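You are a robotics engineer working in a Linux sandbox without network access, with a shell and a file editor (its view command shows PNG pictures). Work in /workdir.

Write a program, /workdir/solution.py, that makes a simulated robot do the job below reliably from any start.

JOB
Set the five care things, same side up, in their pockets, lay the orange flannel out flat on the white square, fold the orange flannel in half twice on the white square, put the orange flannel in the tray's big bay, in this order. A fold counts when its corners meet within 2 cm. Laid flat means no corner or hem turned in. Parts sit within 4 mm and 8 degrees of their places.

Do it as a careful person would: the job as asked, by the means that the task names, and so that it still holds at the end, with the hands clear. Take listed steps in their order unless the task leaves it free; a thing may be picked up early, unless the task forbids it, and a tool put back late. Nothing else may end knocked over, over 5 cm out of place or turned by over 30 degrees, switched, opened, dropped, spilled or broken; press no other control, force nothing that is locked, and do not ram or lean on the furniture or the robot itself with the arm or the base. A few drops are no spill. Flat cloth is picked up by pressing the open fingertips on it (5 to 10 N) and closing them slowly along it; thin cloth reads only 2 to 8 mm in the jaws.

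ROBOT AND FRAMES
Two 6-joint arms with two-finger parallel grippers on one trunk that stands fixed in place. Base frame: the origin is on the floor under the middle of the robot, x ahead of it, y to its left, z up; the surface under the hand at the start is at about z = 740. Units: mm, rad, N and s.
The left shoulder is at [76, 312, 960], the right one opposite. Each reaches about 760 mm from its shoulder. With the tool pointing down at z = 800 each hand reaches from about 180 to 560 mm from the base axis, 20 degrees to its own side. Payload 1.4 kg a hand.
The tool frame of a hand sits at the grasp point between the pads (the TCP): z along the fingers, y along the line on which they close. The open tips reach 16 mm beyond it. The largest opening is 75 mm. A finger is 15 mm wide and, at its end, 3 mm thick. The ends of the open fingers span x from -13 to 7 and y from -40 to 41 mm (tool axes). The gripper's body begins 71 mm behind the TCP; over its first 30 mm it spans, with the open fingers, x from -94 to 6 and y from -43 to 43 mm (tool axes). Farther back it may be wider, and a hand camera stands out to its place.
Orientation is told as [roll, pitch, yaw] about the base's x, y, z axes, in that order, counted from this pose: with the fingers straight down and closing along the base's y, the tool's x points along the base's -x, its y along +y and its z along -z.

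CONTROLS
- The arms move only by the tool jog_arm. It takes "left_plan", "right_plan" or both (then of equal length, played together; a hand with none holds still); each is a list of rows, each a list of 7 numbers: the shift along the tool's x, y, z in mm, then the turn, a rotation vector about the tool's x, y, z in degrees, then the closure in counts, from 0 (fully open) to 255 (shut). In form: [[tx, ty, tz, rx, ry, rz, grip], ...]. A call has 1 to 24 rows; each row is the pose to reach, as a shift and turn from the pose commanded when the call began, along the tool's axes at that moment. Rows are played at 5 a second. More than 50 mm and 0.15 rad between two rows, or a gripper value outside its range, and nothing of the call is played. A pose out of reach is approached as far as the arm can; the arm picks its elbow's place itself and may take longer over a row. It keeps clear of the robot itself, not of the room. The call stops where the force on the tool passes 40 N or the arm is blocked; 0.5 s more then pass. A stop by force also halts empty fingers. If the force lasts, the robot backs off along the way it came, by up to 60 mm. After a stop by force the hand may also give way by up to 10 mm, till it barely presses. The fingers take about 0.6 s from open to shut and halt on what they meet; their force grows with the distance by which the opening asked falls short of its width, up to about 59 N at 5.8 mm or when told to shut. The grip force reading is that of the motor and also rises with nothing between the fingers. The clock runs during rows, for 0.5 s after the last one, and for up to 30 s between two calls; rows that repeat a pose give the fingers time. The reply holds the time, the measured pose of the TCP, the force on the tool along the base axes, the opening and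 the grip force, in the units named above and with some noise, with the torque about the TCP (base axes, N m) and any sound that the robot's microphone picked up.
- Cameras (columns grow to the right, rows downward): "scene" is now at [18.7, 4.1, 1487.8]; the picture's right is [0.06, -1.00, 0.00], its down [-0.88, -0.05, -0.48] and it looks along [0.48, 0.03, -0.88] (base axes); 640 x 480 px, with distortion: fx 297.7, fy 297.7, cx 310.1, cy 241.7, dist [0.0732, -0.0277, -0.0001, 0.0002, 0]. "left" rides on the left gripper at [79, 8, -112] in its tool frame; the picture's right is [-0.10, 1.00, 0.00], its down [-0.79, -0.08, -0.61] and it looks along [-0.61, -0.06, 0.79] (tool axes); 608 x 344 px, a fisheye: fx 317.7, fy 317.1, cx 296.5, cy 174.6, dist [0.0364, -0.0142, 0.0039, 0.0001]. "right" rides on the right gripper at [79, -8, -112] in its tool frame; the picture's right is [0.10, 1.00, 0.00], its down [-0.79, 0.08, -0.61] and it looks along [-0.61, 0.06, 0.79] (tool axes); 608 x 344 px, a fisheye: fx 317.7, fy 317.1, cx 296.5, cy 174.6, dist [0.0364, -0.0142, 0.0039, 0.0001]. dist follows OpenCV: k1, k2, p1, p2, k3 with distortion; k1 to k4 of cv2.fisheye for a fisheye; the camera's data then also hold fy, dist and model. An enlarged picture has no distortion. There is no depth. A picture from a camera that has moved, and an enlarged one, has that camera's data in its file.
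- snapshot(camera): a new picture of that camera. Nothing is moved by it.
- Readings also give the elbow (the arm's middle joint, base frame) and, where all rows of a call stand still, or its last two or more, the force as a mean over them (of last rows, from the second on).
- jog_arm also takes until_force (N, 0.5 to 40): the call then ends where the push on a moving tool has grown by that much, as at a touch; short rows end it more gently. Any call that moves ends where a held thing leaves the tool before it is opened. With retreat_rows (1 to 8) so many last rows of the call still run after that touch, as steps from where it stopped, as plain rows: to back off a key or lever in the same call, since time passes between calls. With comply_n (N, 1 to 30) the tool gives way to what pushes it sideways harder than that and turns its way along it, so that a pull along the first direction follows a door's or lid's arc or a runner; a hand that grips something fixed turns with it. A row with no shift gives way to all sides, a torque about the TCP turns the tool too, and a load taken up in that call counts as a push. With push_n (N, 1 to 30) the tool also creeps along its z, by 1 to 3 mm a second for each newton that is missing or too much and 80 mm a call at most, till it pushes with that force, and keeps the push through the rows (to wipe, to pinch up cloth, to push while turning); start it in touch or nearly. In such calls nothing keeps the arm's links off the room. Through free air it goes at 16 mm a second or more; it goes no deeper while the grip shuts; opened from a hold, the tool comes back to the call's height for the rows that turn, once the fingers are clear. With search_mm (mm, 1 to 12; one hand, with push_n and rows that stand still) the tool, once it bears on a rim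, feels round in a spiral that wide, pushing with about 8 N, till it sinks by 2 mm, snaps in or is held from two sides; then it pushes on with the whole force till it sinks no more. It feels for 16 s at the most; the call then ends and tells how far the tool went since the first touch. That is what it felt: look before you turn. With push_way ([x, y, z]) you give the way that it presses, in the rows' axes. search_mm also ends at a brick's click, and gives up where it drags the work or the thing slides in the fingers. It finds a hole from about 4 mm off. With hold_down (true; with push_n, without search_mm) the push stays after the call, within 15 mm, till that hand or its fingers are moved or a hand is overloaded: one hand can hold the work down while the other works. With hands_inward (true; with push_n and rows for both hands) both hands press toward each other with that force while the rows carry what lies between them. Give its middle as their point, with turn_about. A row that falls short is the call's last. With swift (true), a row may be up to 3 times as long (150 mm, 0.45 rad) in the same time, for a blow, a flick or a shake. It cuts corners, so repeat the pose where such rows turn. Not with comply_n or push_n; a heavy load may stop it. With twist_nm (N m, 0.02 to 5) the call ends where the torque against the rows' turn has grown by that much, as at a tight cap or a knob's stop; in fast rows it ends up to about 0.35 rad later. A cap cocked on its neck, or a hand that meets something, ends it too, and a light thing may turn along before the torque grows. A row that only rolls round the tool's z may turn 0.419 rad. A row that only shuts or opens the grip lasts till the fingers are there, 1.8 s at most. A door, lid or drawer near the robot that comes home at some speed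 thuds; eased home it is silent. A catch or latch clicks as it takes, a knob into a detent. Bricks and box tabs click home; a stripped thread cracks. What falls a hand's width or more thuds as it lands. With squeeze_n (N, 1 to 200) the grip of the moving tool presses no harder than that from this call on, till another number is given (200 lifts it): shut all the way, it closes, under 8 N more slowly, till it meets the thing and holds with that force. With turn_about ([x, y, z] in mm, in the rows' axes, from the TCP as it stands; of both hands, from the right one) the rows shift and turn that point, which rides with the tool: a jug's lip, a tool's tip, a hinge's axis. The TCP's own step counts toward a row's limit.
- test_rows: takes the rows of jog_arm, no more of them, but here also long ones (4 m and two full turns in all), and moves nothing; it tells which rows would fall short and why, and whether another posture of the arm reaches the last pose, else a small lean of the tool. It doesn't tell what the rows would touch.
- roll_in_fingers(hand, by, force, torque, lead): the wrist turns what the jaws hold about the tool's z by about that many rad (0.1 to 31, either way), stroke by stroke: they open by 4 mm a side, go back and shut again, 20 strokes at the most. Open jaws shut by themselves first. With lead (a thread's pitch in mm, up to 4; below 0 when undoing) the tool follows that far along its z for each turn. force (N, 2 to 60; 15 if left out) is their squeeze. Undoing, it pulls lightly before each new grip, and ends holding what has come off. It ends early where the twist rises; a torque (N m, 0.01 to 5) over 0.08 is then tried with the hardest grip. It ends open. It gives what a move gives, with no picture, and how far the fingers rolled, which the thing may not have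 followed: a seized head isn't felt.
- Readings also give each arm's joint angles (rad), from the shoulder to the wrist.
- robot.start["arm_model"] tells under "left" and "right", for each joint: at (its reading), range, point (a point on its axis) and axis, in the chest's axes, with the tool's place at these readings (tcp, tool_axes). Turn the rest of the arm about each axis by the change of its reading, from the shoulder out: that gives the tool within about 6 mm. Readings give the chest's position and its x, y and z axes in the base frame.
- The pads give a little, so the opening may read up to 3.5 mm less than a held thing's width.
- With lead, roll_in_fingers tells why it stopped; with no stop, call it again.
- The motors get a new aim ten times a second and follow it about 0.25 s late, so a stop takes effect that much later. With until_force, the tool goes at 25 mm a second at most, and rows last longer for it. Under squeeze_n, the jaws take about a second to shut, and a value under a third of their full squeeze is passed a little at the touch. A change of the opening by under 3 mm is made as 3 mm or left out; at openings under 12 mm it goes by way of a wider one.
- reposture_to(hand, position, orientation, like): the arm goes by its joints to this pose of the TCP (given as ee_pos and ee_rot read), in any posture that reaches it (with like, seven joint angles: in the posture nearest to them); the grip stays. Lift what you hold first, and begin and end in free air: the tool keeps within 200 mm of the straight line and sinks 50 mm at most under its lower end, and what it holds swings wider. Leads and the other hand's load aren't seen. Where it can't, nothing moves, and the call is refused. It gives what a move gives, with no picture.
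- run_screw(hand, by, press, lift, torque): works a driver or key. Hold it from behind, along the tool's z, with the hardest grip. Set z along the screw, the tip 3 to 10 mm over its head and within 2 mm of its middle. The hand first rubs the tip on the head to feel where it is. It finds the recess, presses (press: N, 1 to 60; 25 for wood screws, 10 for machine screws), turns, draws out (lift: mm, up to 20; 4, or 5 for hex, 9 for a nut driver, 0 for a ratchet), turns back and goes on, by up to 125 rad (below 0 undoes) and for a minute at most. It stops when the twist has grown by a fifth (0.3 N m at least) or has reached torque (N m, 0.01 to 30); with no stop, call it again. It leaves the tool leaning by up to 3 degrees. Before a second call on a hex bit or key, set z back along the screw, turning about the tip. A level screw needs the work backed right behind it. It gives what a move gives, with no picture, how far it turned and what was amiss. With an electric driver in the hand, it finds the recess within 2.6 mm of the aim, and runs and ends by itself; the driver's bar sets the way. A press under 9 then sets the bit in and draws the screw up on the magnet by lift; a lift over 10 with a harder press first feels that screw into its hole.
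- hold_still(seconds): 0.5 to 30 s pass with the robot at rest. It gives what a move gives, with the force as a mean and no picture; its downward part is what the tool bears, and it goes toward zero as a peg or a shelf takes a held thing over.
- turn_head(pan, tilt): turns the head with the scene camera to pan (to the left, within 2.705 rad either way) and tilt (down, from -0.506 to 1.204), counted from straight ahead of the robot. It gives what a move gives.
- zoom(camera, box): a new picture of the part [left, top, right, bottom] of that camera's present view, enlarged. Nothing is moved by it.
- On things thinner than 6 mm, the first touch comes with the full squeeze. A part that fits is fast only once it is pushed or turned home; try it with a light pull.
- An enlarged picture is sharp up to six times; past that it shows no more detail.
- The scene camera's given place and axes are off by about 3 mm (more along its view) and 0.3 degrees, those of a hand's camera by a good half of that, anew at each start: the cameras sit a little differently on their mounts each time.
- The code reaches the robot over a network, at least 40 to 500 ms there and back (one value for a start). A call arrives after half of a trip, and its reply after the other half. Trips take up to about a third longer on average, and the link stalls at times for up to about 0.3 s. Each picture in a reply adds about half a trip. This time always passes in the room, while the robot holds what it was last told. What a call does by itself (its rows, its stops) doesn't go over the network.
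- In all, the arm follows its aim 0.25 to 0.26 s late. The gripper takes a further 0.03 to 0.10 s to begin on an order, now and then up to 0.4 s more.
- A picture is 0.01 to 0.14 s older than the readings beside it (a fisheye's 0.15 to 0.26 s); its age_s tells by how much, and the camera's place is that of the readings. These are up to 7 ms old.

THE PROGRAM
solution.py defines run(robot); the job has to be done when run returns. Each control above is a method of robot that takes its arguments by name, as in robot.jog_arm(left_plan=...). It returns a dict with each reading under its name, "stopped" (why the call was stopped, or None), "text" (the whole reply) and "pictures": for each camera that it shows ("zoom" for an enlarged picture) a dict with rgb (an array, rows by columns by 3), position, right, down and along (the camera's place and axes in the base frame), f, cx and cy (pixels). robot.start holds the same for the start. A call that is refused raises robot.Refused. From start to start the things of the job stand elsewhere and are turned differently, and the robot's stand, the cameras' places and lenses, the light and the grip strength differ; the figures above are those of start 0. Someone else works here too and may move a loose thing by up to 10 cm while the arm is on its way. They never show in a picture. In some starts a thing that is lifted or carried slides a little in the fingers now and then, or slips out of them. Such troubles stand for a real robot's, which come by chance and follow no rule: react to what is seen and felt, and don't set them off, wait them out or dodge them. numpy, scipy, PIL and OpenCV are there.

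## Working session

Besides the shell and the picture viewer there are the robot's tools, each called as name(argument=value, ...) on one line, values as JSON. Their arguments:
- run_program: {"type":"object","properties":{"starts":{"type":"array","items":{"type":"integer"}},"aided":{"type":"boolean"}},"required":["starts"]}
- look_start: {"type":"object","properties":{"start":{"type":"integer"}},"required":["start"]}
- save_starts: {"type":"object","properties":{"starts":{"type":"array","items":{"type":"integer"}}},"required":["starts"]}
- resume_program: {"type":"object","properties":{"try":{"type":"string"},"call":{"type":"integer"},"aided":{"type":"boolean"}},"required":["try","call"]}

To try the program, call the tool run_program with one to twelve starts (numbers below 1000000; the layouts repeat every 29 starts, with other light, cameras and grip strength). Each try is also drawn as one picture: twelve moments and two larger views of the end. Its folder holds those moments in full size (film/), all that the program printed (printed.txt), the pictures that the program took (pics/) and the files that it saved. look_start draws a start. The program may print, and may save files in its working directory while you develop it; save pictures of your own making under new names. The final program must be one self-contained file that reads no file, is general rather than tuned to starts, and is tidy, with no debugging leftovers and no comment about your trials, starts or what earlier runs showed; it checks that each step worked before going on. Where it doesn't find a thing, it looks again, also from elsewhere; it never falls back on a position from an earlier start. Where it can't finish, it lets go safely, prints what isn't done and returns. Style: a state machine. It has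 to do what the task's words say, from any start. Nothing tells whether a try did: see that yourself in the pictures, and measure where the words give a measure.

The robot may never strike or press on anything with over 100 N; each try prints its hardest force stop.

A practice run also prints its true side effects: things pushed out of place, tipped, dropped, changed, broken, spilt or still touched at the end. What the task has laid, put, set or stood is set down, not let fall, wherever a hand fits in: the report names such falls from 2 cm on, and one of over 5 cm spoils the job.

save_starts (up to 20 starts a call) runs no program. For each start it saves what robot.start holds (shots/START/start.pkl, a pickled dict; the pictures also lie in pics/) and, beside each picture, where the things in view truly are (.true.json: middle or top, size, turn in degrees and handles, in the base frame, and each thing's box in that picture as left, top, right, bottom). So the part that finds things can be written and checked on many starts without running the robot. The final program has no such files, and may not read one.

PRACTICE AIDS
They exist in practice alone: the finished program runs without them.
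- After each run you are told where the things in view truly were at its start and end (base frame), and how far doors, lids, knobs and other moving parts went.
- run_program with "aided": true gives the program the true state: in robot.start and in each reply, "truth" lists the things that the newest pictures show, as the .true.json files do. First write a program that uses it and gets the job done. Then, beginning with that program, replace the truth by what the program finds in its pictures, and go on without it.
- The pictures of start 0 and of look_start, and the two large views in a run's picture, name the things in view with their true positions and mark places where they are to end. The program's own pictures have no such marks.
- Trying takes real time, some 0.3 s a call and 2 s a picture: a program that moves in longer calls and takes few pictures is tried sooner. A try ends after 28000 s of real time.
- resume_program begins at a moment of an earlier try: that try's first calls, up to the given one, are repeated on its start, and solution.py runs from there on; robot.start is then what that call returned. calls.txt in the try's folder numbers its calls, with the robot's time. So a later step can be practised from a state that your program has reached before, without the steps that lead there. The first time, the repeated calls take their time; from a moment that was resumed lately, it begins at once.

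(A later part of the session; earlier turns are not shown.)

```bash
cd /workdir && cat src/m_folder.py
```

```text
class ClothWork:
    """What all steps with the flannel have in common."""

    def __init__(self, hands, head):
        self.hands, self.head, self.table = hands, head, hands.table
        self.left, self.right = hands.arms
        square = self.table.square
        yaw, middle = wrap(yaw_of(square), math.pi / 2), square[:3, 3]
        self.place = flat_pose(*(middle[:2] + np.clip([380, 130] - middle[:2], -14, 14)), yaw)

    def look(self):
        """The flannel from above."""
        rough = Flannel(self.head.overview(), 4.0)
        low, high = rough.outline.min(0) - 25, rough.outline.max(0) + 25
        flannel = Flannel(self.head.close_up([level([x, y]) for x in (low[0], high[0]) for y in (low[1], high[1])]))
        note('flannel', flannel.corners[:, :2].round(), [round(flannel.slack(p)) for p in ([0,1],[1,2],[2,3],[3,0],[0,2],[1,3])], round(flannel.area ** 0.5), true_cloth())  #D
        return flannel

    def clear(self, arm, tool):
        return hand_is_clear(self.table, arm, tool)

    def overhang(self, flannel):
        """How far the flannel sticks out of the square."""
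        return np.abs(apply(inverse(self.table.square), flannel.corners)[:, :2]).max() - SQUARE_OUTER / 2

    def carry(self, stations, step, rest):
        """Take the held flannel through the stations, each a pose for every hand that holds it."""
        stopped = self.hands.together({arm: [station[arm] for station in stations] for arm in stations[0]}, step, rest)
        for arm in stations[0]:
            if not 1.0 < arm.opening < 12:
                raise Trouble(f"the flannel is not in the {arm.side} hand")
        if stopped:
            raise Trouble(stopped)

    def let_go(self, *arms):
        """Open the jaws without pressing the lower finger down, and draw the fingers out along themselves."""
        steps = ((8, 4, 0), (14, 8, 0), (20, 11, 0), (22, 13, 0), (22, 13, 0), (22, 12, 7), (22, 10, 14), (22, 8, 22), (22, 8, 32), (22, 20, 42))
        for _ in range(3):
            plans = {arm: ([arm.within_limits(shifted(arm.aim, UP * rise - arm.aim[:3, 2] * back)) for _, rise, back in steps],
                           [counts(max(gap, arm.opening)) for gap, _, _ in steps]) for arm in arms}
            if not play(self.hands.link, plans):
                break

    def give_up(self):
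        """Set down whatever the hands hold and take them away."""
        holding = [arm for arm in self.hands.arms if arm.grip > 250 and arm.opening > 1.0]
        drops = {arm: max(0.0, min(arm.tip[2] - TABLE - 14, self.table.clearance(apply(arm.tool, hand_points(5)), "cloth") - 10))
                 for arm in holding}
        if holding:
            play(self.hands.link, {arm: ([arm.within_limits(shifted(arm.aim, -UP * drop * s)) for s in np.linspace(0.1, 1, 10)], None)
                                   for arm, drop in drops.items()})
        low = [arm for arm in self.hands.arms if arm.tip[2] < TABLE + 40 or arm in holding]
        if low:
            self.let_go(*low)

    def stroke(self, arm, start, end, other=None):
        """The plainest way to draw the flannel from one point to another with the fingertips, clear of the other
        hand's stroke; None if there is none."""
        options = itertools.product((0, 0.4, -0.4, 0.9, -0.9, 1.4, -1.4), np.arange(-0.3, 0.8, 0.1))
        for roll, tilt in sorted(options, key=lambda option: abs(option[0]) / 3 + abs(option[1])):
            yaw = arm.bearing((start + end) / 2) + roll
            if all(self.clear(arm, fingertips(point, height, yaw, tilt)) for point in (start, end) for height in (0, 50)):
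                drag = Drag(arm, fingertips(start, 0, yaw, tilt), end - start, 5.0)
                if other is None or min(hands_apart(shifted(drag.tool, drag.shift * s), shifted(other.tool, other.shift * s))
                                        for s in (0, 1)) > 50:
                    return drag
        return None

    def swings(self, arm, points, turn):
        """The ways in which a hand can draw the flannel through the points while it turns with it, the plainest first."""
        shares = np.linspace(-0.5, 0.5, len(points))
        options = itertools.product(np.arange(-1.0, 1.1, 0.25), np.arange(0, 0.85, 0.1))
        for roll, tilt in sorted(options, key=lambda option: abs(option[0]) / 4 + option[1]):
            yaws = arm.bearing(points.mean(0)) + roll + 0.8 * turn * shares
            tools = [fingertips(point, 0, yaw, tilt) for point, yaw in zip(points, yaws)]
            if all(self.clear(arm, tool) for tool in [*tools, shifted(tools[0], UP * 50), shifted(tools[-1], UP * 50)]):
                yield tools

    def swing_plan(self, holds, middle, place, turn, stretch):
        """For each hand the poses that turn the flannel, held at two points, and take its middle to the place; or None."""
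        ways = []
        for arm, hold in zip(self.hands.arms, holds):
            points = [middle + (place - middle) * s + rot_z(turn * s) @ (hold - middle + unit(hold - middle) * stretch * s)
                      for s in np.linspace(0, 1, 6)]
            ways.append(list(enumerate(itertools.islice(self.swings(arm, np.array(points), turn), 30))))
        for (i, first), (k, second) in sorted(itertools.product(*ways), key=lambda pair: pair[0][0] + pair[1][0]):
            if all(hands_apart(one, other) > 42 for one, other in zip(first, second)):
                note('swing', i, k, first[0][2, 2], second[0][2, 2], place)  #D
                return {self.left: first, self.right: second}
        return None

    def swing(self, holds, middle, places, turn, stretch):
        """Press on the flannel with the fingertips of both hands and draw it round, to the first place that they reach."""
        ways = next(filter(None, (self.swing_plan(holds, middle, place, turn, stretch) for place in places)), None)
        if ways is None:
            raise Trouble("the flannel is out of reach")
        self.left.grip = self.right.grip = counts(5)
        self.draw_along(ways, 5)

    def draw_along(self, ways, force):
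        """Press the fingertips on the flannel and take them through these poses."""
        push = self.hands.press({arm: way[0] for arm, way in ways.items()}, force, 12)
        self.hands.together({arm: [shifted(tool, UP * (arm.tip[2] - TABLE)) for tool in way[1:]] for arm, way in ways.items()}, 8, 3, **push)
        self.hands.lift_off(ways, 55)


class Spreader(ClothWork):
    """Lays the flannel out flat on the square."""

    def on_its_place(self, flannel, spare):
        """Whether it lies fairly straight and well on the square, give or take some spare."""
        return (self.overhang(flannel) < spare - 3 and np.linalg.norm(flannel.middle - self.place[:3, 3]) < 24 + spare
                and abs(flannel.turn - yaw_of(self.place)) < 0.12 + spare / 200)

    def strokes(self, starts, ends):
        """Strokes of the right and the left hand, to be made together; None if they can't be."""
        first = self.stroke(self.right, starts[0], ends[0])
        second = first and self.stroke(self.left, starts[1], ends[1], first)
        return second and [first, second]

    def draw_to_place(self, flannel):
        """Draw a corner at either side toward its place on the square: those that have to lead."""
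        starts = flannel.corners - flannel.outward * 24
        ends = apply(self.place, Flannel.CORNERS * (Flannel.SIDE - 24 * math.sqrt(2)))
        need = ((ends - starts) * flannel.outward).sum(1)
        right, left = need[:2].argmax(), 2 + need[2:].argmax()
        drags = self.strokes(starts[[right, left]], ends[[right, left]])
        single = drags or self.stroke(self.right, starts[right], ends[right]) or self.stroke(self.left, starts[left], ends[left])
        note('spread', right, left, drags is not None)  #D
        if not single:
            raise Trouble("the flannel is out of reach")
        self.hands.draw(drags or [single], 4)

    def stretch(self, flannel):
        """Draw apart the two corners between which there is most slack."""
        corners = flannel.corners
        for pair in sorted(([0, 2], [1, 3], [0, 1], [3, 2], [0, 3], [1, 2]), key=flannel.slack, reverse=True):
            starts = (corners - flannel.outward * 18)[pair]
            way = unit(corners[pair[1]] - corners[pair[0]]) * (flannel.slack(pair) + 13)
            for share in (0.5, 0.1, 0.9):
                drags = self.strokes(starts, starts + np.outer([-share, 1 - share], way))
                if drags:
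                    note('stretch', pair, flannel.slack(pair), share)  #D
                    return self.hands.draw(drags, 4)
        raise Trouble("the flannel is out of reach")


class FirstFold(ClothWork):
    """Lifts the flannel by both ends of its middle line and lays it down doubled, the crease toward the robot."""

    PINCH_FORCE, HANG = 10, 145.0
    TOW = ((175, 122), (145, 105), (118, 93), (90, 78), (60, 57), (30, 32), (0, 6))

    def __init__(self, hands, head):
        super().__init__(hands, head)
        middle = self.table.square[:3, 3]
        self.crease = level([np.clip(330, middle[0] - 120, middle[0]), self.place[1, 3]])
        self.floor = {arm: 0.0 for arm in hands.arms}

    def pinch(self, tools):
        """Press the open fingertips on the flannel at these poses, close them together and lift a little."""
        for arm, tool in tools.items():
            self.hands.press({arm: tool}, self.PINCH_FORCE)
            self.floor[arm] = arm.tip[2] - TABLE
        for _ in range(4):
            rows = 1 + int(max(arm.opening - 7 for arm in tools) / 3.8)
            grips = {arm: list(np.linspace(counts(arm.opening), counts(7), max(1, rows) + 1)[1:]) for arm in tools}
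            stopped = play(self.hands.link, {arm: ([arm.aim] * len(grips[arm]), grips[arm]) for arm in tools}, squeeze_n=200)
            note('pinched', *[arm.opening for arm in tools], stopped)  #D
            if not stopped:
                break
            for arm in tools:
                arm.play([arm.aim] * 4, [counts(arm.opening)] * 4, push_n=self.PINCH_FORCE, push_way=arm.down())
        for arm in tools:
            arm.shut()
        self.hands.lift_off(tools, 25)

    def unpinch(self, *arms):
        """Set the ridge down again and smooth it out by opening the fingers on it."""
        self.hands.together({arm: [shifted(arm.tool, UP * (TABLE + self.floor[arm] + 2 - arm.tip[2]))] for arm in arms}, 8, 1)
        for arm in arms:
            arm.play([arm.aim] * 5, push_n=self.PINCH_FORCE, push_way=arm.down())
        play(self.hands.link, {arm: ([arm.aim] * 12, list(np.linspace(255, counts(60), 12))) for arm in arms})
        self.hands.lift_off(arms, 55)

    def side_corners(self, arm, near, far):
        """Where the hand's camera sees the two corners at its side of the flannel; None for one that doesn't show."""
        flannel, along = Flannel(arm.picture()), unit(far - near)
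        seen = [flannel.corner(corner, sense * along + across(along) * arm.sign, 36) for corner, sense in ((near, -1), (far, 1))]
        note('corners', arm.side, [c is not None and (c - k)[:2].round(1).tolist() for c, k in zip(seen, (near, far))])  #D
        return seen

    def unevenness(self, arm, near, far):
        """By how much the flannel's halves differ in length at the hand that has pinched it up."""
        way = unit(far - near)
        seen = self.side_corners(arm, near + way * 22, far - way * 22)
        lengths = [104.0 if corner is None else abs((corner - arm.tip) @ way) for corner in seen]
        note('uneven', lengths[1] - lengths[0], lengths, arm.opening)  #D
        return abs(lengths[1] - lengths[0])

    def holding(self, arm, point, height, yaw, tilt, lean=0.0):
        """A hand's pose on the ridge. It leans as told, or by more if its reach demands that."""
        tools = [fingertips(point, height + self.floor[arm], yaw, tilt, lean + math.copysign(more, lean))
                 for more in np.arange(0, 0.6, 0.04)]
        return next((tool for tool in tools if arm.comfortable(tool)), tools[0])

    def double(self, tilts, yaw):
        """Lift the pinched ridge till the halves hang together, and tow them down so that it becomes the crease.
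        tilts: each hand's at the first and at the last; the hands head along the ridge."""
        tips = np.array([level(arm.tip) for arm in tilts])
        middle, span = tips.mean(0), np.linalg.norm(tips[0] - tips[1]) * 1.025
        crease, trailing, last_yaw = self.crease, self.place[:3, 0], yaw_of(self.place) + math.pi / 2
        top = crease + trailing * self.TOW[0][0]

        def station(point, height, share, lean):
            heading = yaw + (last_yaw - yaw) * share
            return {arm: self.holding(arm, point + toward(heading) * arm.sign * span / 2, height, heading,
                                      first + (last - first) * share, -lean) for arm, (first, last) in tilts.items()}

        self.carry([station(middle, self.HANG, 0, 0)], 14, 1)
        note('hang', *[arm.opening for arm in tilts])  #D
        self.carry([station(middle + (top - middle) * s, self.HANG, s, 0.25 * s) for s in np.linspace(0.2, 1, 5)], 14, 4)
        self.carry([station(crease + trailing * run, height, 1, 0.55 - 0.3 * run / self.TOW[0][0]) for run, height in self.TOW], 10, 2)
        for _ in range(3):
            if not play(self.hands.link, {arm: ([arm.aim] * 6, [counts(gap) for gap in (8, 15, 22, 30, 30, 30)]) for arm in tilts}):
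                break
        self.hands.together({arm: [shifted(arm.tool, UP * 52 - trailing * 20)] for arm in tilts}, 10)

    def fold(self, flannel, gape, tolerance):
        left, right, corners = self.left, self.right, flannel.corners
        yaw = angle_of(corners[2:].sum(0) - corners[:2].sum(0))
        sides = {right: corners[[0, 1]], left: corners[[3, 2]]}
        insets = {right: toward(yaw) * 15, left: toward(yaw) * -19}
        end = sides[right].mean(0) + insets[right]
        tilts = {right: (right.least_tilt([end, level(end, 135)], yaw, least=0.25) or 0.6, 0.25), left: (-0.1, 0.0)}

        def tools(height):
            return {arm: fingertips(sides[arm].mean(0) + insets[arm], height, yaw, tilts[arm][0]) for arm in sides}

        left.grip = right.grip = counts(gape)
        self.hands.travel(tools(55), 4)
        for arm in sides:
            near, far = self.side_corners(arm, *sides[arm])
            if near is None or far is None:
                raise Trouble("the flannel is not where it was")
            sides[arm] = np.array([near, far])
        self.pinch(tools(0))
        if any(not 1.0 < arm.opening < 3.6 or self.unevenness(arm, *sides[arm]) > tolerance for arm in sides):
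            self.unpinch(left, right)
            raise Trouble("the flannel was not pinched up evenly")
        self.double(tilts, angle_of(left.tip - right.tip))
```

```bash
cd /workdir && cat src/l_scoop.py src/z_main.py
```

```text
def fingertips(point, height, yaw, tilt=0.0, lean=0.0):
    R = tool_axes(yaw, tilt, lean)
    return pose(R, level(point, height) - R @ TIP)


def hands_apart(one, other):
    """The gap between two shut hands at these poses."""
    return np.linalg.norm(apply(one, hand_points(5))[:, None] - apply(other, hand_points(5)), axis=-1).min()


def hand_is_clear(table, arm, tool, opening=5, margin=9, fold=math.pi):
    """Whether the arm reaches the pose with its elbow folded no more than told, clear of the robot,
    and with the hand clear of all but the table and the flannel."""
    q = arm.easy_joints(tool, 0.52)
    if q is None or q[2] > fold or np.linalg.norm(np.maximum(arm.kin.chain(q)[1][3, ::2] - [PLATFORM_EDGE, PLATFORM_TOP], 0)) < 58:
        return False
    points = np.maximum(apply(tool, hand_points(opening, 46)), [0, -np.inf, TABLE + BAY_FLOOR + margin + 1])
    return table.clearance(points, "cloth") > margin


def orange_at(view, points):
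    """At which of the points of a grid a hand's camera sees the flannel."""
    colours = tints(view)
    return from_above(view, np.float32(colours[..., 0] - colours[..., 1]), points) > 0.9


class Scoop:
    """A hand that holds the flannel's edge flat, with one finger under it and one on it.

    heading: the way the fingers point, with the hand's camera toward the robot's middle;
    dip: how steeply they point down with the jaws open. As the jaws shut, they must point down more."""

    GAPE = 58.0

    def __init__(self, arm, heading, dip=0.33):
        self.arm, self.heading, self.side, self.dip = arm, heading, arm.sign, dip
        self.way, self.floor = toward(heading), 0.0

    @classmethod
    def find(cls, table, arm, point, way, turns=(0, 0.1, -0.1, 0.2, -0.2, 0.3, -0.3)):
        """A scoop that can slide under the flannel's edge at the point, as near as may be along the way; or None."""
        places = ((-20, 0, 0, cls.GAPE), (-20, 0, 30, cls.GAPE), (22, 10, 0, cls.GAPE), (22, -10, 0, cls.GAPE), (22, 0, 2, 3))
        options = itertools.product((0.33, 0.38, 0.45, 0.53, 0.62, 0.72), turns)
        for dip, turn in sorted(options, key=lambda option: option[0] + abs(option[1]) / 2):
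            scoop = cls(arm, angle_of(way) + turn, dip)
            if all(hand_is_clear(table, arm, scoop.pose(point + scoop.way * depth + across(way) * aside, height, opening=gap), gap)
                   for depth, aside, height, gap in places):
                return scoop
        return None

    def pose(self, point, height, dip=None, opening=3.0, turn=0.0):
        """The tool's pose with the lower fingertip over the point."""
        heading, dip = self.heading + turn, dip or self.dip + 0.18 * (1 - opening / self.GAPE)
        return fingertips(point + toward(heading) * math.sin(dip) * opening / 2, self.floor + height + math.cos(dip) * opening / 2,
                          heading + self.side * math.pi / 2, 0, self.side * (dip - math.pi / 2))

    def rolled(self, point, height, dip, roll, turn):
        """The pose of the shut jaws, rolled about the fingers."""
        tool = self.pose(point, height, dip, turn=turn)
        R = tool[:3, :3] @ rot_z(roll)
        return pose(R, apply(tool, TIP) - R @ TIP)

    def track(self, table, point, stations, margin):
        """Clear poses of the shut jaws at stations about the point (ahead, to the left, height, best dip); or None."""
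        tools = []
        for run, aside, height, best in stations:
            options = (self.pose(point + self.way * run + across(self.way) * aside, height, dip)
                       for dip in sorted(np.arange(0.3, 1.25, 0.1), key=lambda dip: abs(dip - best)))
            tools.append(next((tool for tool in options if hand_is_clear(table, self.arm, tool, 12, margin, 2.84)), None))
            if tools[-1] is None:
                return None
        return tools

    @property
    def tip(self):
        """The lower fingertip."""
        tips = apply(self.arm.tool, TIP + np.outer([-0.5, 0.5], [0, self.arm.opening, 0]))
        return tips[tips[:, 2].argmin()]

    def work_jaws(self, opening):
        """Open or close the jaws while the lower finger stays just over the table."""
        arm, gaps = self.arm, np.linspace(self.arm.opening, opening, 9)[[1, 2, 3, 4, 5, 6, 7, 8, 8]]
        heights = np.linspace(self.tip[2] - TABLE - self.floor, 2, 4)[[1, 2] + [3] * 7]
        tools = [self.pose(level(self.tip), height, opening=max(3.0, gap)) for height, gap in zip(heights, gaps)]
        arm.play([arm.kin.forward(arm.need_joints(tool)) for tool in tools], [counts(gap) for gap in gaps])

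    def touch_down(self, hands, point):
        """Set the lower fingertip on the table."""
        self.arm.grip = counts(self.GAPE)
        hands.press({self.arm: self.pose(point, 0, opening=self.GAPE)}, 2)
        self.floor = self.tip[2] - TABLE

    def slide(self, *points):
        """Slide the lower fingertip along the table; gives how far it lags behind the last point."""
        arm = self.arm
        stopped = arm.move(*[self.pose(point, 0, opening=arm.opening) for point in points], step=4, rest=2, push_n=2, push_way=arm.down())
        note('slid', stopped, self.floor, (self.tip - points[-1]) @ self.way, (self.tip - points[-1]) @ across(self.way), arm.force)  #D
        if FILM[2:]: tipshot(arm, 60)  #D
        if stopped:
            raise Trouble(stopped)
        return level(points[-1]) - level(self.tip)

    def enter(self, door, depth):
        """Slide the finger in at a point of the flannel's edge. It widens toward the side away from the camera."""
        door = door - across(self.way) * self.side * 3.5
        lag = self.slide(door - self.way * 16, door - self.way * 4)
        self.slide(door + lag, door + lag + self.way * depth)

    def opening_in(self, edge):
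        """The place near a point of the flannel's edge at which that stands highest off the table, and the height."""
        view, way, edge = self.arm.picture(), self.way, level(edge, self.floor)
        spots, heights, eye = np.arange(-36, 37.0), np.arange(-14, 26, 0.5), view.T[:3, 3]
        for _ in range(3):
            profile = heights[orange_at(view, edge + spots[:, None, None] * across(way) + heights[:, None] * UP).argmax(1)]
            if (profile > heights[0]).sum() < 20:
                raise Trouble("the flannel is not where it was")
            ray = edge + UP * np.percentile(profile[profile > heights[0]], 15) - eye
            edge = edge + way * ((eye + ray * (edge[2] - eye[2]) / ray[2] - edge) @ way)
        room = np.convolve(profile, np.ones(11) / 11, "same")
        best = np.where(np.abs(spots) < 15, room, -np.inf).argmax()
        note('opening', spots[best], room[best], profile[::4], (edge - self.tip) @ way)  #D
        if FILM[1:]: tipshot(self.arm, 60)  #D
        return edge + across(way) * spots[best], room[best]

    def clamp(self, least):
        """Shut the jaws just over the table; gives whether they hold cloth that is at least this thick."""
        for attempt in range(3):
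            if attempt:
                self.work_jaws(26)
            self.work_jaws(least + 5)
            self.arm.shut()
            if self.arm.opening < least + 5:
                break
        return self.arm.opening > least

    def leaves_layer(self):
        """Whether some of the flannel hangs or lies beneath the raised clamp."""
        view = self.arm.picture()
        orange = orange_at(view, apply(view.tool, [[[6, self.side * below, z] for below in range(7, 13)] for z in range(4, 15)]))
        note('beneath', orange.mean(), self.arm.opening)  #D
        if FILM: tipshot(self.arm, 70)  #D
        return orange.mean() > 0.3
class Stuck(Exception):
    """The job can't be finished."""


class Job:
    """The state machine. Each state is a method that gives the next state, or None at the end."""

    STEPS = ("set the care things in their pockets", "lay the flannel out flat", "fold the flannel once",
             "fold the flannel again", "put the flannel in the bay", "put the tray back")
    VIEWS = ((0.0, 1.1), (0.25, 1.0), (-0.25, 1.0), (0.0, 0.9), (0.1, 1.15), (-0.1, 1.05))

    def __init__(self, robot):
        self.link = Link(robot)
        self.head, self.hands = Head(self.link), Hands(self.link, None)
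        self.table = self.survey = self.step = self.flannel = self.tray_before = None
        self.done, self.counts, self.drawn, self.retry = 0, collections.Counter(), np.zeros(3), self.find

    def count(self, what, limit, complaint):
        """Count one more try at something; gives the number of earlier ones."""
        self.counts[what] += 1
        if self.counts[what] > limit:
            raise Stuck(complaint)
        return self.counts[what] - 1

    def run(self, state=None):
        state = state or self.find
        while state:
            note('STATE', state.__name__, self.link.last['time_s'])  #D
            stage(self, state)  #D
            try:
                state = state()
            except (Trouble, self.link.robot.Refused) as trouble:
                note('TROUBLE', trouble)  #D
                print(f"Trouble: {trouble}.")
                state = self.look_elsewhere if isinstance(trouble, Missing) else self.recover
            except Stuck as reason:
                note('STUCK', reason)  #D
                print(f"Not done: {'; '.join(self.STEPS[self.done:])} ({reason}).")
                state = self.stop

    def recover(self):
        """Let go of the flannel after trouble, and take up the work from a new look."""
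        self.count("trouble", 25, "there was too much trouble")
        if self.table:
            ClothWork(self.hands, self.head).give_up()
        return self.retry

    def stop(self):
        with contextlib.suppress(Trouble, self.link.robot.Refused):
            if self.table:
                ClothWork(self.hands, self.head).give_up()
            self.hands.park()

    def look_elsewhere(self):
        """Turn the head another way, for something that is not to be seen."""
        self.recover()
        view = self.VIEWS[self.count("view", len(self.VIEWS), "something is not to be found")]
        self.hands.park()
        self.head.turn(*view, self.table and self.table.square)
        return self.retry

    def find(self):
        """Find the tray and the square, and let the arms learn their errors."""
        self.hands.park()
        self.table = self.hands.table = Table(*self.head.find_fixtures())
        self.survey = Survey(self.head, self.table)
        self.survey.all()
        for arm in self.hands.arms:
            self.hands.calibrate(arm)
        self.retry = self.look
        return self.plan

    def look(self):
        self.hands.park()
        self.survey.all()
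        if self.tray_before is not None:
            self.drawn += self.table.tray[:3, 3] - self.tray_before[:3, 3]
            self.tray_before = None
        return self.plan

    def plan(self):
        """Choose the next move with the care things or the tray."""
        self.count("plan", 36, "the care things do not get into their pockets")
        planner, right = Planner(self.table, self.hands.arms), self.hands.right
        things = sorted((thing for thing in self.table.things if not thing.pocket), key=lambda thing: KINDS.index(thing.kind.upright))
        if not things and len(self.table.things) < sum(len(kind.pockets) for kind in KINDS):
            raise Missing("a care thing is not to be seen")
        self.step = None
        if self.table.bay_empty and not Stower.reaches_bay(self.table, right):
            self.step = planner.draw_tray(lambda after: Stower.reaches_bay(after.table, right, 25))
        elif not things and (not self.table.bay_empty or Stower.reaches_bay(planner.with_tray_moved(-self.drawn).table, right, 25)):
            self.step = planner.tray_back(-self.drawn)
        self.step = self.step or planner.next_step(things)
        if self.step:
            self.hands.park(*[arm for arm in self.hands.arms if arm is not self.step.arm])
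            return self.carry if isinstance(self.step, Leg) else self.drag
        if things:
            self.count("no way", 2, "a care thing is out of reach")
            return self.look
        self.done = max(self.done, 1)
        return self.examine if self.table.bay_empty else self.finish

    def carry(self):
        leg = self.step
        note('LEG', leg.thing.kind.name, leg.arm.side, leg.grasps[0].tilt, leg.grasps[0].across, leg.pocket, leg.thing.T[:2, 3], leg.goal[:2, 3], leg.cost)  #D
        porter = Porter(self.hands, leg)
        try:
            porter.run()
        except Trouble as trouble:
            note('TROUBLE', trouble)  #D
            print(f"Trouble: {trouble}.")
            if porter.hold is None:
                self.table.mishaps.append((porter.origin[:2, 3], leg.headings[0]))
            porter.give_up()
        return self.look

    def drag(self):
        drag, table = self.step, self.table
        note('DRAG', drag.thing and drag.thing.kind.name, drag.on_top, drag.arm.side, drag.tool[:3, 3], drag.tool[:3, 2], drag.shift, drag.outcome[:2, 3])  #D
        if drag.thing:
            table.mishaps.append((drag.thing.T[:2, 3], None))
            drag.thing.sure = False
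        else:
            self.tray_before = table.tray
        if drag.on_top:
            self.hands.draw([drag], 5)
        else:
            self.hands.shove(drag)
        if drag.thing:
            drag.thing.T = drag.outcome
        else:
            table.move_tray(drag.outcome)
        return self.look

    def examine(self):
        """Look at the flannel, check by its shape how far it has got, and choose the next step."""
        self.retry = self.examine
        self.hands.park()
        flannel = self.flannel = ClothWork(self.hands, self.head).look()
        if self.done >= 4 and self.table.on_tray(flannel.middle):
            return self.check_bay
        if self.done >= 3 and flannel.is_folded(2):
            self.done = 4
            return self.stow
        if self.done >= 2 and flannel.is_folded(1):
            self.done = 3
            return self.fold_again
        if self.done >= 3 and flannel.area < 0.7 * flannel.SIDE ** 2:
            self.done = 2
            raise Stuck("the folds have come out of shape")
        self.done = 1
        return self.spread

    def spread(self):
        spare = 8 * (self.count("spread", 20, "the flannel does not come to lie flat") >= 4)
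        spreader = Spreader(self.hands, self.head)
        if not spreader.on_its_place(self.flannel, spare):
            spreader.draw_to_place(self.flannel)
        elif not self.flannel.is_flat(8):
            spreader.stretch(self.flannel)
        else:
            self.done = 2
            return self.fold_once
        return self.examine

    def fold_once(self):
        tries = self.count("fold", 8, "the flannel is not pinched up evenly")
        FirstFold(self.hands, self.head).fold(self.flannel, (55, 50, 60, 46)[tries % 4], 10 + tries)
        return self.examine

    def fold_again(self):
        folder = SecondFold(self.hands, self.head)
        if folder.lies_ready(self.flannel, 6 * self.counts["turn"]):
            folder.fold(self.flannel, (6, 4, 8)[self.count("fold again", 8, "the flannel's corners are not caught") % 3])
        else:
            self.count("turn", 6, "the flannel can't be turned")
            folder.turn_strip(self.flannel)
        return self.examine

    def stow(self):
        self.survey.tray()
        stower = Stower(self.hands, self.head)
        if stower.lies_ready(self.flannel, 0.08 * self.counts["draw"]):
            stower.stow(self.flannel, (6, 4, 8)[self.count("stow", 7, "the folded flannel is not caught") % 3])
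        else:
            self.count("draw", 4, "the folded flannel can't be drawn within reach")
            stower.draw_near(self.flannel)
        return self.examine

    def check_bay(self):
        """Check that the flannel lies within the bay's walls; then have a last look at everything."""
        self.survey.tray()
        stower = Stower(self.hands, self.head)
        shift = stower.out_of_bay(self.flannel)
        note('out of bay', shift)  #D
        if np.linalg.norm(shift) > 6:
            self.count("nudge", 3, "the flannel sticks out of the bay")
            stower.nudge(self.flannel, shift)
            return self.examine
        self.done, self.table.bay_empty, self.retry = 5, False, self.look
        return self.look

    def finish(self):
        if np.linalg.norm(self.drawn) > 45:
            raise Stuck("no hand gets at the tray")
        print("The job is done.")


def run(robot):
    Job(robot).run()
```

```bash
cd /workdir && cat src/e_arm.py src/i_hands.py src/k_flannel.py
```

```text
class Trouble(Exception):
    """A step could not be done."""


class Missing(Trouble):
    """Something is not to be seen."""


def counts(opening):
    return float(np.clip(255 * (1 - opening / 75.0), 0, 255))


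TIP = np.array([3.0, 0.0, 16.0])


def tips_at(point, yaw, tilt=0.0):
    """The tool's pose with the middle between the fingertips at the point."""
    R = tool_axes(yaw, tilt)
    return pose(R, np.asarray(point, float) - R @ TIP)


class Arm:
    """One arm. Its readings are off by unknown joint and mount errors, which it learns from its
    camera; all poses given to it and by it are the corrected ones."""

    SPREAD = np.array([0.03] * 6 + [7.0] * 3 + [2.0] * 3 + [0.003] * 3)
    FRICTION = np.array([0.002, 0.006, 0.005, 0.009, 0.01, 0.01])

    def __init__(self, link, side):
        self.link, self.side = link, side
        self.sign = 1 if side == "left" else -1
        self.kin = Kinematics(link.last, side)
        self.errors = np.zeros(len(self.SPREAD))
        self.sightings = []
        self.aim = self.read()
        self.mount = inverse(self.aim) @ View(link.last["pictures"][side]).T
        self.grip = counts(self.opening)
        self.offset, self.sense, self.table_colour = np.zeros(6), np.ones(6), None
        self.adrift, self.creep = False, -UP

    @property
    def opening(self):
        return self.link.last[self.side + "_opening"]

    @property
    def joints(self):
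        return np.array(self.link.last[self.side + "_joint angles"])[self.kin.used]

    @property
    def force(self):
        last = self.link.last
        return np.array(last.get(self.side + "_mean force", last[self.side + "_contact_force"]))

    @property
    def torque(self):
        return np.array(self.link.last[self.side + "_ft_torque"])

    @property
    def tip(self):
        return apply(self.tool, TIP)

    def down(self):
        """The way down, in the axes of the next call's rows."""
        return (-self.aim[2, :3]).round(4).tolist()

    def read(self):
        return reading_pose(self.link.last, self.side)

    def allow_for_creep(self):
        """A push moves the commanded pose on by a length that only the readings show."""
        self.aim = shifted(self.aim, self.creep * (self.creep @ (self.read()[:3, 3] - self.aim[:3, 3])))

    def renew_aim(self):
        """Stops and pushes leave the commanded pose uncertain; a move to a pose named outright makes it known again."""
        like = np.array(self.link.last[self.side + "_joint angles"], float)
        angles = Rotation.from_matrix(self.aim[:3, :3] @ TOOL_DOWN).as_euler("xyz")
        try:
            self.link.call("reposture_to", hand=self.side, position=self.aim[:3, 3].tolist(), orientation=angles.tolist(),
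                           like=like.tolist())
        except self.link.robot.Refused as refusal:
            note('REFUSED', refusal)  #D
            return
        self.adrift = False

    def sag(self, q):
        """How the wrist gives under the gripper's weight."""
        T, points, axes = self.kin.chain(q)
        moments = (np.cross(points[5] + 40 * T[:3, 2] - points, -UP) * axes).sum(1)
        return moments * np.array([0, 0, 0, 8e-5, 4e-5, 0])

    def correction(self, q, errors, sag=None):
        sag = self.sag(q) if sag is None else sag
        return pose(np.eye(3), errors[6:9]) @ self.kin.forward(q + errors[:6] + sag) @ inverse(self.kin.forward(q))

    @property
    def tool(self):
        return self.correction(self.joints, self.errors) @ self.read()

    def true_mount(self, errors):
        return nudged(self.mount, errors[9:])

    def picture(self):
        """A picture from the hand's camera, with its best known pose and the gripper masked."""
        view = View(self.link.call("snapshot", camera=self.side)["pictures"][self.side])
        view.joints, view.read = self.joints, view.T @ inverse(self.mount)
        view.mount = self.mount
        view.hidden = gripper_mask(view, self.opening)
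        view.table = self.table_colour = table_colour(view, self.table_colour)
        self.place(view)
        return view

    def place(self, view):
        view.tool = self.correction(view.joints, self.errors) @ view.read
        view.T = view.tool @ self.true_mount(self.errors)

    def learn(self, view, camera, info):
        """Take in a measured camera pose (info: its weight, for shifts and turns about the tool)."""
        spread = np.linalg.inv(info + 1e-6 * np.eye(6)) * 2 + np.diag([0.7] * 3 + [0.002] * 3) ** 2
        weight = np.linalg.cholesky(np.linalg.inv(spread)).T
        self.sightings.append((view.joints, self.sag(view.joints), view.read, camera, view.tool[:3, 3], weight))
        self.sightings = self.sightings[:8] + self.sightings[8:][-14:]
        for _ in range(2):
            info, pull = np.diag(self.SPREAD ** -2), -self.errors / self.SPREAD ** 2
            for q, sag, read, camera, about, weight in self.sightings:
                tool = self.correction(q, self.errors, sag) @ read
                expected = tool @ self.true_mount(self.errors)
                step = camera @ inverse(expected)
                miss = weight @ np.concatenate([apply(step, about) - about, rotvec(step[:3, :3])])
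                R, lever = tool[:3, :3], about - expected[:3, 3]
                J = np.zeros((6, len(self.errors)))
                J[:, :6] = self.kin.jacobian(q + self.errors[:6])[1]
                J[:3, 6:9], J[:3, 9:12], J[3:, 12:] = np.eye(3), R, R
                J[:3, 12:] = np.cross(R.T, lever).T
                J = weight @ J
                trust = 1 / (1 + miss @ miss / 36) if len(self.sightings) > 3 else 1.0
                info += trust * J.T @ J
                pull += trust * J.T @ miss
            self.errors = self.errors + np.linalg.solve(info, pull)

    def joints_for(self, goal):
        """The joint readings at which the tool truly stands at the goal, or None."""
        q = self.kin.solve(shifted(goal, -self.errors[6:9]), 0.1)
        if q is None:
            return None
        q = q - self.errors[:6] - self.sag(q)
        return q if q[2] > 0.3 and self.kin.within(q, 0.015) else None

    def bearing(self, point):
        return math.atan2(point[1] - self.kin.foot[1], point[0] - self.kin.foot[0])

    def easy_joints(self, goal, bend=0.55):
        """The joint angles at the goal if it is in reach with room to spare in the elbow and the wrist."""
        q = self.kin.solve(shifted(goal, -self.errors[6:9]))
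        if q is None:
            return None
        q = q - self.errors[:6]
        return q if q[2] > bend and self.kin.within(q, 0.07) else None

    def comfortable(self, goal, bend=0.62):
        return self.easy_joints(goal, bend) is not None

    def least_tilt(self, points, yaw, most=0.85, least=0.0):
        """The smallest tilt about the level closing line at which the fingertips reach all the points."""
        for tilt in np.arange(least, most + 0.01, 0.05):
            if all(self.comfortable(tips_at(p, yaw, tilt)) for p in points):
                return tilt
        return None

    def aim_joints(self):
        q = self.kin.solve(self.aim, 0.1)
        return self.joints if q is None else q

    def true_pose(self, q):
        return self.correction(q, self.errors) @ self.kin.forward(q)

    def path(self, goals, step, count=None, after=None):
        """Joint readings along straight lines through the goals, about `step` mm apart."""
        q0 = self.aim_joints() if after is None else after
        p0 = self.true_pose(q0)[:3, 3]
        rows = []
        for goal in goals:
            q1 = self.need_joints(goal)
            turns = [self.kin.forward(q0 + (q1 - q0) * s)[:3, :3] for s in np.linspace(0, 1, 5)]
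            turn = 4 * max(np.linalg.norm(rotvec(a.T @ b)) for a, b in zip(turns, turns[1:]))
            n = count or max(1, math.ceil(np.linalg.norm(goal[:3, 3] - p0) / step), math.ceil(turn / min(0.13, step / 200)))
            for s in np.arange(1, n) / n:
                q = q0 + (q1 - q0) * s
                R = self.true_pose(q)[:3, :3]
                straight = self.joints_for(pose(R, p0 + (goal[:3, 3] - p0) * s))
                rows.append(q if straight is None else straight)
            rows.append(q1)
            q0, p0 = q1, goal[:3, 3]
        return rows

    def poses(self, path):
        """The poses to command for a path, split where a step would be too long for one row."""
        poses, q0, T0 = [], self.aim_joints(), self.aim
        for q in path:
            T = self.kin.forward(q)
            n = max(math.ceil(np.linalg.norm(T[:3, 3] - T0[:3, 3]) / 47),
                    math.ceil(np.linalg.norm(rotvec(T0[:3, :3].T @ T[:3, :3])) / 0.14))
            poses += [self.kin.forward(q0 + (q - q0) * i / n) for i in range(1, n)] + [T]
            q0, T0 = q, T
        return poses

    def rows(self, poses, grips=None):
        grips = [self.grip] * len(poses) if grips is None else grips
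        steps = [inverse(self.aim) @ T for T in poses]
        return [[round(float(v), 3) for v in (*D[:3, 3], *np.degrees(rotvec(D[:3, :3])), g)] for D, g in zip(steps, grips)]

    def play(self, poses, grips=None, **options):
        """Command the poses; gives the reason for a stop, if any."""
        return play(self.link, {self: (poses, grips)}, **options)

    def move(self, *goals, step=40.0, rest=0, lead=0.0, **options):
        path = self.path(goals, step, after=self.aim_joints() - lead)
        poses = self.poses([q + lead for q in path])
        return self.play(poses + poses[-1:] * rest, **options)

    def need_joints(self, goal):
        q = self.joints_for(goal)
        if q is None:
            raise Trouble(f"the {self.side} hand does not reach {np.round(goal[:3, 3])}")
        return q

    def settle(self, goal, onward, tolerance=1.0, tries=4):
        """Come to rest right on the goal, about to go on toward the pose `onward`.

        Friction holds each joint back from its command by an amount that stays the same as long as
        it moves the same way. So the arm takes a run-up, and learns by how much the command must lead."""
        target = self.need_joints(goal)
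        way = self.need_joints(between(goal, onward, 10 / np.linalg.norm(onward[:3, 3] - goal[:3, 3]))) - target
        self.sense = np.where(np.abs(way) > 0.0008, np.sign(way), self.sense)
        run_up = self.sense * np.maximum(np.abs(way) * 1.3, self.FRICTION * 2 + 0.005)
        for attempt in range(tries):
            stopped = self.play(self.poses([target + self.lead - run_up * s for s in (1, 1, 0.6, 0.3, 0.1, 0, 0, 0, 0)]))
            if stopped:
                raise Trouble(stopped)
            reached = self.kin.solve(self.read(), 0.1)
            miss = inverse(goal) @ self.tool
            note('settle', miss[:3, 3], np.degrees(rotvec(miss[:3, :3])), (self.lead * 1000).round(), ((target - reached) * 1000).round(1), self.sense)  #D
            if reached is None or np.linalg.norm(miss[:2, 3]) + 0.4 * abs(miss[2, 3]) + 50 * np.linalg.norm(rotvec(miss[:3, :3])) < tolerance:
                return
            self.offset = self.offset + np.clip(target - reached, -0.03, 0.03) * (0.9 if attempt == 0 else 0.6)

    @property
    def lead(self):
        return self.offset + self.FRICTION * self.sense

    def glide(self, start, goal, step=5.0, rest=2, **options):
        """Go on in a straight line from where the arm has settled."""
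        n = max(1, math.ceil(np.linalg.norm(goal[:3, 3] - start[:3, 3]) / step))
        path = [self.need_joints(between(start, goal, min(1, i / n))) + self.lead for i in range(1, n + 1 + rest)]
        return self.play(self.poses(path), **options)

    def shut(self):
        """Shut the nearly closed jaws on cloth in one go, since the last bit of a gradual closing gets lost."""
        for attempt in range(3):
            if attempt:
                self.play([self.aim] * 2, [counts(6)] * 2)
            self.play([self.aim] * 3, [255.0] * 3, squeeze_n=200)
            note('shut', self.side, self.opening, self.link.last[self.side + "_grasp_force"], self.link.last['stopped'])  #D
            if self.link.last[self.side + "_grasp_force"] > 30:
                break

    def within_limits(self, aim, margin=0.03):
        """The pose to command instead of one for which joints would have to pass their ends."""
        q = self.kin.solve(aim, 0.7)
        return aim if q is None else self.kin.forward(np.clip(q, self.kin.range[:, 0] + margin, self.kin.range[:, 1] - margin))

    def set_opening(self, opening, rows=1, rest=1, **options):
        grips = list(np.linspace(self.grip, counts(opening), rows + 1)[1:]) + [counts(opening)] * rest
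        return self.play([self.aim] * len(grips), grips, **options)


def play(link, plans, **options):
    """Play the poses and grips of one arm or of both together, in as many calls as it takes."""
    length = max(len(poses) for poses, _ in plans.values())
    for first in range(0, length, 24):
        rows, ends = {}, {}
        for arm, (poses, grips) in plans.items():
            take = [min(i, len(poses) - 1) for i in range(first, min(length, first + 24))]
            rows[arm.side + "_plan"] = arm.rows([poses[i] for i in take], grips and [grips[i] for i in take])
            ends[arm] = poses[take[-1]]
        reply = link.call("jog_arm", **rows, **options)
        stopped = reply["stopped"] or ("a row fell short" if "hand out of reach" in reply["text"] else None)
        for arm, end in ends.items():
            arm.grip, arm.adrift = rows[arm.side + "_plan"][-1][6], arm.adrift or bool(stopped) or "push_n" in options
            if "push_n" in options:
                arm.creep = arm.aim[:3, :3] @ options["push_way"]
            arm.aim = arm.read() if stopped else end
            if "push_n" in options:
                arm.allow_for_creep()
        if stopped:
            return stopped
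    return None


class Link:
    """The calls to the robot, and its newest readings."""

    def __init__(self, robot):
        self.robot, self.last = robot, robot.start

    def call(self, name, **arguments):
        reply = getattr(self.robot, name)(**arguments)
        if "left_ee_pos" in reply:
            self.last = reply
        return reply
class Hands:
    """Moves of the two arms over the table, and what they learn from their own cameras."""

    TRAVEL = 85.0

    def __init__(self, link, table):
        self.link, self.table = link, table
        self.left, self.right = self.arms = [Arm(link, "left"), Arm(link, "right")]

    @staticmethod
    def parking(arm):
        return pose(tool_axes(arm.sign * 0.6), [225, arm.sign * 565, TABLE + 215])

    @staticmethod
    def lowest(arm, T):
        return apply(T, hand_points(arm.opening))[:, 2].min() - TABLE

    def raised(self, arm, T, height):
        """The pose lifted till no part of the hand is below the height, and drawn in if that is out of reach."""
        lift = UP * max(0.0, height - self.lowest(arm, T))
        inward = unit([*(arm.kin.foot - T[:2, 3]), 0])
        for draw in (0, 15, 30, 50, 80, 120):
            for pitch in (0, 0.15, 0.3, 0.5):
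                goal = arm.within_limits(nudged(T, [*(lift + inward * draw), *(np.cross(UP, inward) * pitch)]), 0.16)
                if arm.easy_joints(goal, 0.4) is not None:
                    return goal
        return T

    def way_to(self, arm, goal, height=TRAVEL):
        """Poses that lead the empty hand up, across and down to the goal."""
        here = arm.tool
        first, last = self.raised(arm, here, height), self.raised(arm, goal, height)
        a, b = arm.need_joints(first), arm.need_joints(last)
        across = [arm.true_pose(a + (b - a) * s) for s in np.linspace(0, 1, 2 + int(np.abs(b - a).max() / 0.3))[1:-1]]
        return [first] + [self.raised(arm, T, height) for T in across] + [last, goal]

    def travel(self, goals, rest=0, height=TRAVEL):
        """Take one empty hand, or both, to their goals."""
        plans = {}
        for arm, goal in goals.items():
            *way, end = self.way_to(arm, goal, height)
            path = arm.path(way, 45)
            plans[arm] = (arm.poses(path + arm.path([end], 20, after=path[-1])), None)
        stopped = play(self.link, {arm: (poses + poses[-1:] * rest, None) for arm, (poses, _) in plans.items()})
        if stopped:
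            raise Trouble(stopped)

    def park(self, *arms):
        """Take the hands aside, the one that is farther out first."""
        for arm in sorted(arms or self.arms, key=lambda arm: -arm.tip[0]):
            if np.linalg.norm(arm.tool[:3, 3] - self.parking(arm)[:3, 3]) > 40:
                self.travel({arm: self.parking(arm)}, 1)
                if arm.adrift:
                    arm.renew_aim()

    @staticmethod
    def back_off(arm, length):
        """Draw the fingers back along themselves, and a little up."""
        arm.play([shifted(arm.aim, (UP * 10 - arm.aim[:3, 2] * length) * s) for s in np.linspace(0.25, 1, 4)])

    def together(self, ways, step, rest=0, **options):
        """Move the hands through their goals in step with each other; gives the reason for a stop, if any."""
        count = max(math.ceil(len(arm.path(way, step)) / len(way)) for arm, way in ways.items())
        plans = {arm: arm.poses(arm.path(way, step, count)) for arm, way in ways.items()}
        return play(self.link, {arm: (poses + poses[-1:] * rest, None) for arm, poses in plans.items()}, **options)

    def press(self, tools, force, rows=8):
        """Take the hands to just over these poses and press their fingertips down. Gives the options that keep the push."""
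        for arm in sorted(tools, key=lambda arm: tools[arm][0, 3]):
            above = shifted(tools[arm], UP * 12)
            if np.linalg.norm(apply(above, HAND_BODY) - apply(arm.tool, HAND_BODY), axis=1).max() > 75:
                self.travel({arm: above}, 3)
            elif arm.move(above, step=15, rest=3):
                raise Trouble(f"the {arm.side} hand has met something")
        options = dict(push_n=force, push_way=[0, 0, 1] if len(tools) > 1 else [*tools][0].down())
        for _ in range(3):
            aims = {arm: shifted(arm.aim, (tool[:3, 3] - arm.tool[:3, 3]) * [0.8, 0.8, 0]) for arm, tool in tools.items()}
            heights = {arm: arm.tip[2] for arm in tools}
            stopped = play(self.link, {arm: ([aim] * rows, None) for arm, aim in aims.items()}, **options)
            note('pressed', stopped, *[(arm.tip - apply(tool, TIP), arm.force) for arm, tool in tools.items()])  #D
            if stopped:
                raise Trouble(stopped)
            if all(arm.force[2] > 0.6 * force or arm.tip[2] > heights[arm] - 1 for arm in tools):
                break
        return options

    def draw(self, drags, force):
        """Press with the fingertips of one hand or of both, draw them along the table and lift them."""
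        for drag in drags:
            drag.arm.grip = counts(drag.opening)
        options = self.press({drag.arm: drag.tool for drag in drags}, force)
        ends = {drag.arm: shifted(drag.tool, drag.shift + UP * (drag.arm.tool[2, 3] - drag.tool[2, 3])) for drag in drags}
        stopped = self.together({arm: [end] for arm, end in ends.items()}, 8, 3, **options)
        note('drawn', stopped, *[(arm.tool[:3, 3] - end[:3, 3], arm.force) for arm, end in ends.items()])  #D
        self.lift_off(ends, 55)

    def lift_off(self, arms, height):
        """End a push by going straight up."""
        rises = [*np.arange(8, height, 12), height, height]
        stopped = play(self.link, {arm: ([shifted(arm.aim, UP * rise) for rise in rises], None) for arm in arms})
        for arm in arms:
            arm.allow_for_creep()
        return stopped

    def shove(self, drag):
        """Lower the fingertips behind something, push it along the table and take them away."""
        arm, above = drag.arm, shifted(drag.tool, UP * 30)
        arm.grip = counts(drag.opening)
        self.travel({arm: above})
        arm.settle(above, drag.tool, 3.0, 2)
        view = arm.picture()
        if drag.thing is None:
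            self.sight_tray(arm, view)
        elif fit_thing(view, drag.thing.kind, drag.thing.T, (6, 6, 4, 0.02, 0.02, 0.15), 7.0)[1] < 0.3:
            raise Trouble(f"the {drag.thing.kind.name} is not where it was")
        arm.glide(above, drag.tool, until_force=8)
        note('behind', arm.tool[:3, 3] - drag.tool[:3, 3], self.link.last['stopped'])  #D
        if arm.tool[2, 3] - drag.tool[2, 3] < 7:
            arm.move(shifted(drag.tool, drag.shift), step=8, rest=3, lead=arm.offset, until_force=18 if drag.thing else 32)
        note('shoved', arm.tool[:3, 3] - drag.tool[:3, 3] - drag.shift, self.link.last['stopped'], arm.force)  #D
        back = -unit(drag.shift) * 9
        arm.play([shifted(arm.aim, back + UP * h) for h in (0, 0, 12, 30)])

    def sight_tray(self, arm, view):
        camera = self.sight(arm, view, Edges())
        if camera is None:
            raise Trouble("the tray is not where it was")
        return camera

    def sight(self, arm, view, tape=TAPE, rough=False):
        """Measure the camera's pose against the tray and the square, and learn from it.
        Gives the measured pose, or None if too little of them was matched."""
        table = self.table
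        hidden = hide_things(view, table.things, 12 if rough else 5)
        hidden |= cloth_mask(view, 4)

        def model(_, camera):
            return tape.moved(table.square) + tray_edges(table.tray, camera).moved(table.tray)

        def camera(x):
            return nudged(view.T, x, view.tool[:3, 3])

        spread = np.array([8, 8, 8, 0.06, 0.06, 0.06]) * (1 if rough else 0.4)
        reaches = (20, 16, 12) * rough + (10, 7, 5, 4, 3, 2, 1.5, 1, 1)
        x, info, share, count = fit_edges([(view, model, hidden)], lambda x, _: (np.eye(4), camera(x)), np.zeros(6),
                                          lambda x: x / spread, reaches)
        note('sight', arm.side, x[:3], np.degrees(x[3:]), share, count)  #D
        if share < (0.55 if len(tape) else 0.4) or count < 60:
            return None
        measured = camera(x)
        arm.learn(view, measured, info)
        arm.place(view)
        return measured

    def calibrate(self, arm):
        """Look at the tray and the square from several postures, to learn the arm's errors."""
        square, tray = self.table.square[:3, 3], self.table.tray[:3, 3]
        own, other = (square, tray) if arm is self.left else (tray, square)
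        middle = (2 * square + tray) / 3 if arm is self.left else (2 * square + tray) / 3 - [60, 0, 0]
        stations = [(own, 0, 0, 170), (own, -1.0, 0, 120), (own, 1.0, 0.1, 120), (own, 0.2, 0.45, 100),
                    (middle, 0.9 * arm.sign, 0, 110), (middle, -0.5 * arm.sign, 0.3, 110), (own, -0.3, -0.1, 150),
                    (own, 0.5, 0.2, 190), (own, -0.5, 0.2, 140)]
        for target, roll, tilt, height in stations:
            heading = arm.bearing(target) + roll
            goal = pose(tool_axes(heading, tilt), target + rot_z(heading) @ [-70 - 150 * tilt, 0, height])
            inward = unit([*(arm.kin.foot - goal[:2, 3]), 0])
            goals = [shifted(goal, inward * d) for d in range(0, 200, 25)]
            goal = next((T for T in goals if arm.comfortable(T) and T[0, 3] > 230), None)
            if goal is not None and len(arm.sightings) < 6:
                self.travel({arm: goal}, 4, 100)
                self.sight(arm, arm.picture(), rough=len(arm.sightings) < 3)
        self.park(arm)
        if len(arm.sightings) < 3:
            raise Trouble(f"the {arm.side} hand's camera does not find the tray or the square")
def level(point, height=0.0):
    return np.array([point[0], point[1], TABLE + height])


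def toward(angle):
    return rot_z(angle)[:, 0]


def angle_of(way):
    return math.atan2(way[1], way[0])


def across(way):
    """The level direction to the left of this one."""
    return np.cross(UP, way)


def enclosed(polygons):
    following = np.roll(polygons, -1, -2)
    return 0.5 * (polygons[..., 0] * following[..., 1] - polygons[..., 1] * following[..., 0]).sum(-1)


class Flannel:
    """The flannel as one picture shows it.

    outline: its edge, laid on the table, and pixels: where that shows;
    corners: the four that span most of it, near right, far right, far left and near left."""

    SIDE = 252.0
    CORNERS = np.array([[-1, -1, 0], [1, -1, 0], [1, 1, 0], [-1, 1, 0]]) / 2

    def __init__(self, view, height=1.5):
        self.view, mask = view, cloth_mask(view)
        contours = cv2.findContours(cv2.morphologyEx(mask, cv2.MORPH_OPEN, np.ones((3, 3))), cv2.RETR_EXTERNAL, cv2.CHAIN_APPROX_NONE)[0]
        contours = sorted((c[:, 0].astype(float) for c in contours if len(c) > 120), key=len, reverse=True)
        if not contours:
            raise Missing("the flannel is not to be seen")
        colours = tints(view)
        grey = np.uint8((colours[..., 1] < -0.13) & (colours[..., 2] < 0) & (mask == 0)) * 255
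        hidden = cv2.morphologyEx(grey, cv2.MORPH_OPEN, np.ones((7, 7))) | getattr(view, "hidden", 0)
        pixels = np.vstack(contours)
        self.seen = view.inside(pixels, 3) & (sample(cv2.dilate(hidden, np.ones((9, 9))), pixels) == 0)
        self.points = view.on_plane(pixels, TABLE + height) - UP * height
        self.outline, self.pixels = self.points[:len(contours[0])], contours[0]
        self.area = abs(enclosed(self.outline))
        self.corners = self.widest_corners()
        self.middle = self.corners.mean(0)

    def widest_corners(self):
        hull = cv2.approxPolyDP(cv2.convexHull(np.float32(self.outline[:, :2])), 0.8, True)[:, 0].astype(float)
        if len(hull) < 4:
            raise Missing("the flannel is not to be seen")
        quads = hull[np.array(list(itertools.combinations(range(len(hull)), 4)))]
        quad = quads[np.abs(enclosed(quads)).argmax()]
        quad = quad if enclosed(quad) > 0 else quad[::-1]
        quad = max((np.roll(quad, i, 0) for i in range(4)), key=lambda q: (q * self.CORNERS[:, :2]).sum())
        return np.array([level(corner) for corner in quad])

    def corner(self, near, outward, reach=30.0):
        """The corner near a point that sticks out in the given direction; None if it doesn't show."""
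        close = np.linalg.norm(self.points - near, axis=1) < reach
        best = np.where(close, self.points @ outward, -np.inf).argmax()
        found = close[best] and self.seen[best] and np.linalg.norm(self.points[best] - near) < reach - 3
        return self.points[best] if found else None

    def reach_from(self, point, way):
        """Where a line from the point along the way meets the outline."""
        offsets = self.outline - point
        near = np.abs(offsets @ across(way)) < 8
        if not near.any():
            raise Trouble("the flannel is not where it was")
        return point + way * (offsets[near] @ way).max()

    @property
    def outward(self):
        """For each corner, the way in which it points."""
        corners = self.corners
        return np.array([unit(unit(corners[i] - corners[i - 1]) + unit(corners[i] - corners[i - 3])) for i in range(4)])

    @property
    def along(self):
        """The way from its near side to its far side."""
        return unit(self.corners[1:3].sum(0) - self.corners[[0, 3]].sum(0))

    @property
    def turn(self):
        offsets = self.corners - self.middle
        return math.atan2(np.cross(self.CORNERS, offsets)[:, 2].sum(), (self.CORNERS * offsets).sum())

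    def slack(self, pair):
        """By how much two corners lie nearer to each other than those of the flat flannel."""
        return np.linalg.norm(np.diff(self.CORNERS[pair], axis=0)) * self.SIDE - np.linalg.norm(np.diff(self.corners[pair], axis=0))

    def is_flat(self, slack):
        """Whether it lies spread out, short of its full size by no more than the slack."""
        pairs = itertools.combinations(range(4), 2)
        return max(self.slack(list(pair)) for pair in pairs) < slack and self.area > (self.SIDE - slack) ** 2

    def is_folded(self, times):
        """Whether it has the size of the flannel folded in half so many times, with the corners on each other."""
        sides = np.linalg.norm(self.corners - np.roll(self.corners, 1, 0), axis=1)
        sides = np.sort(sides) / self.SIDE * [2, 2, times, times]
        return 0.72 < sides.min() and sides.max() < 1.17
```

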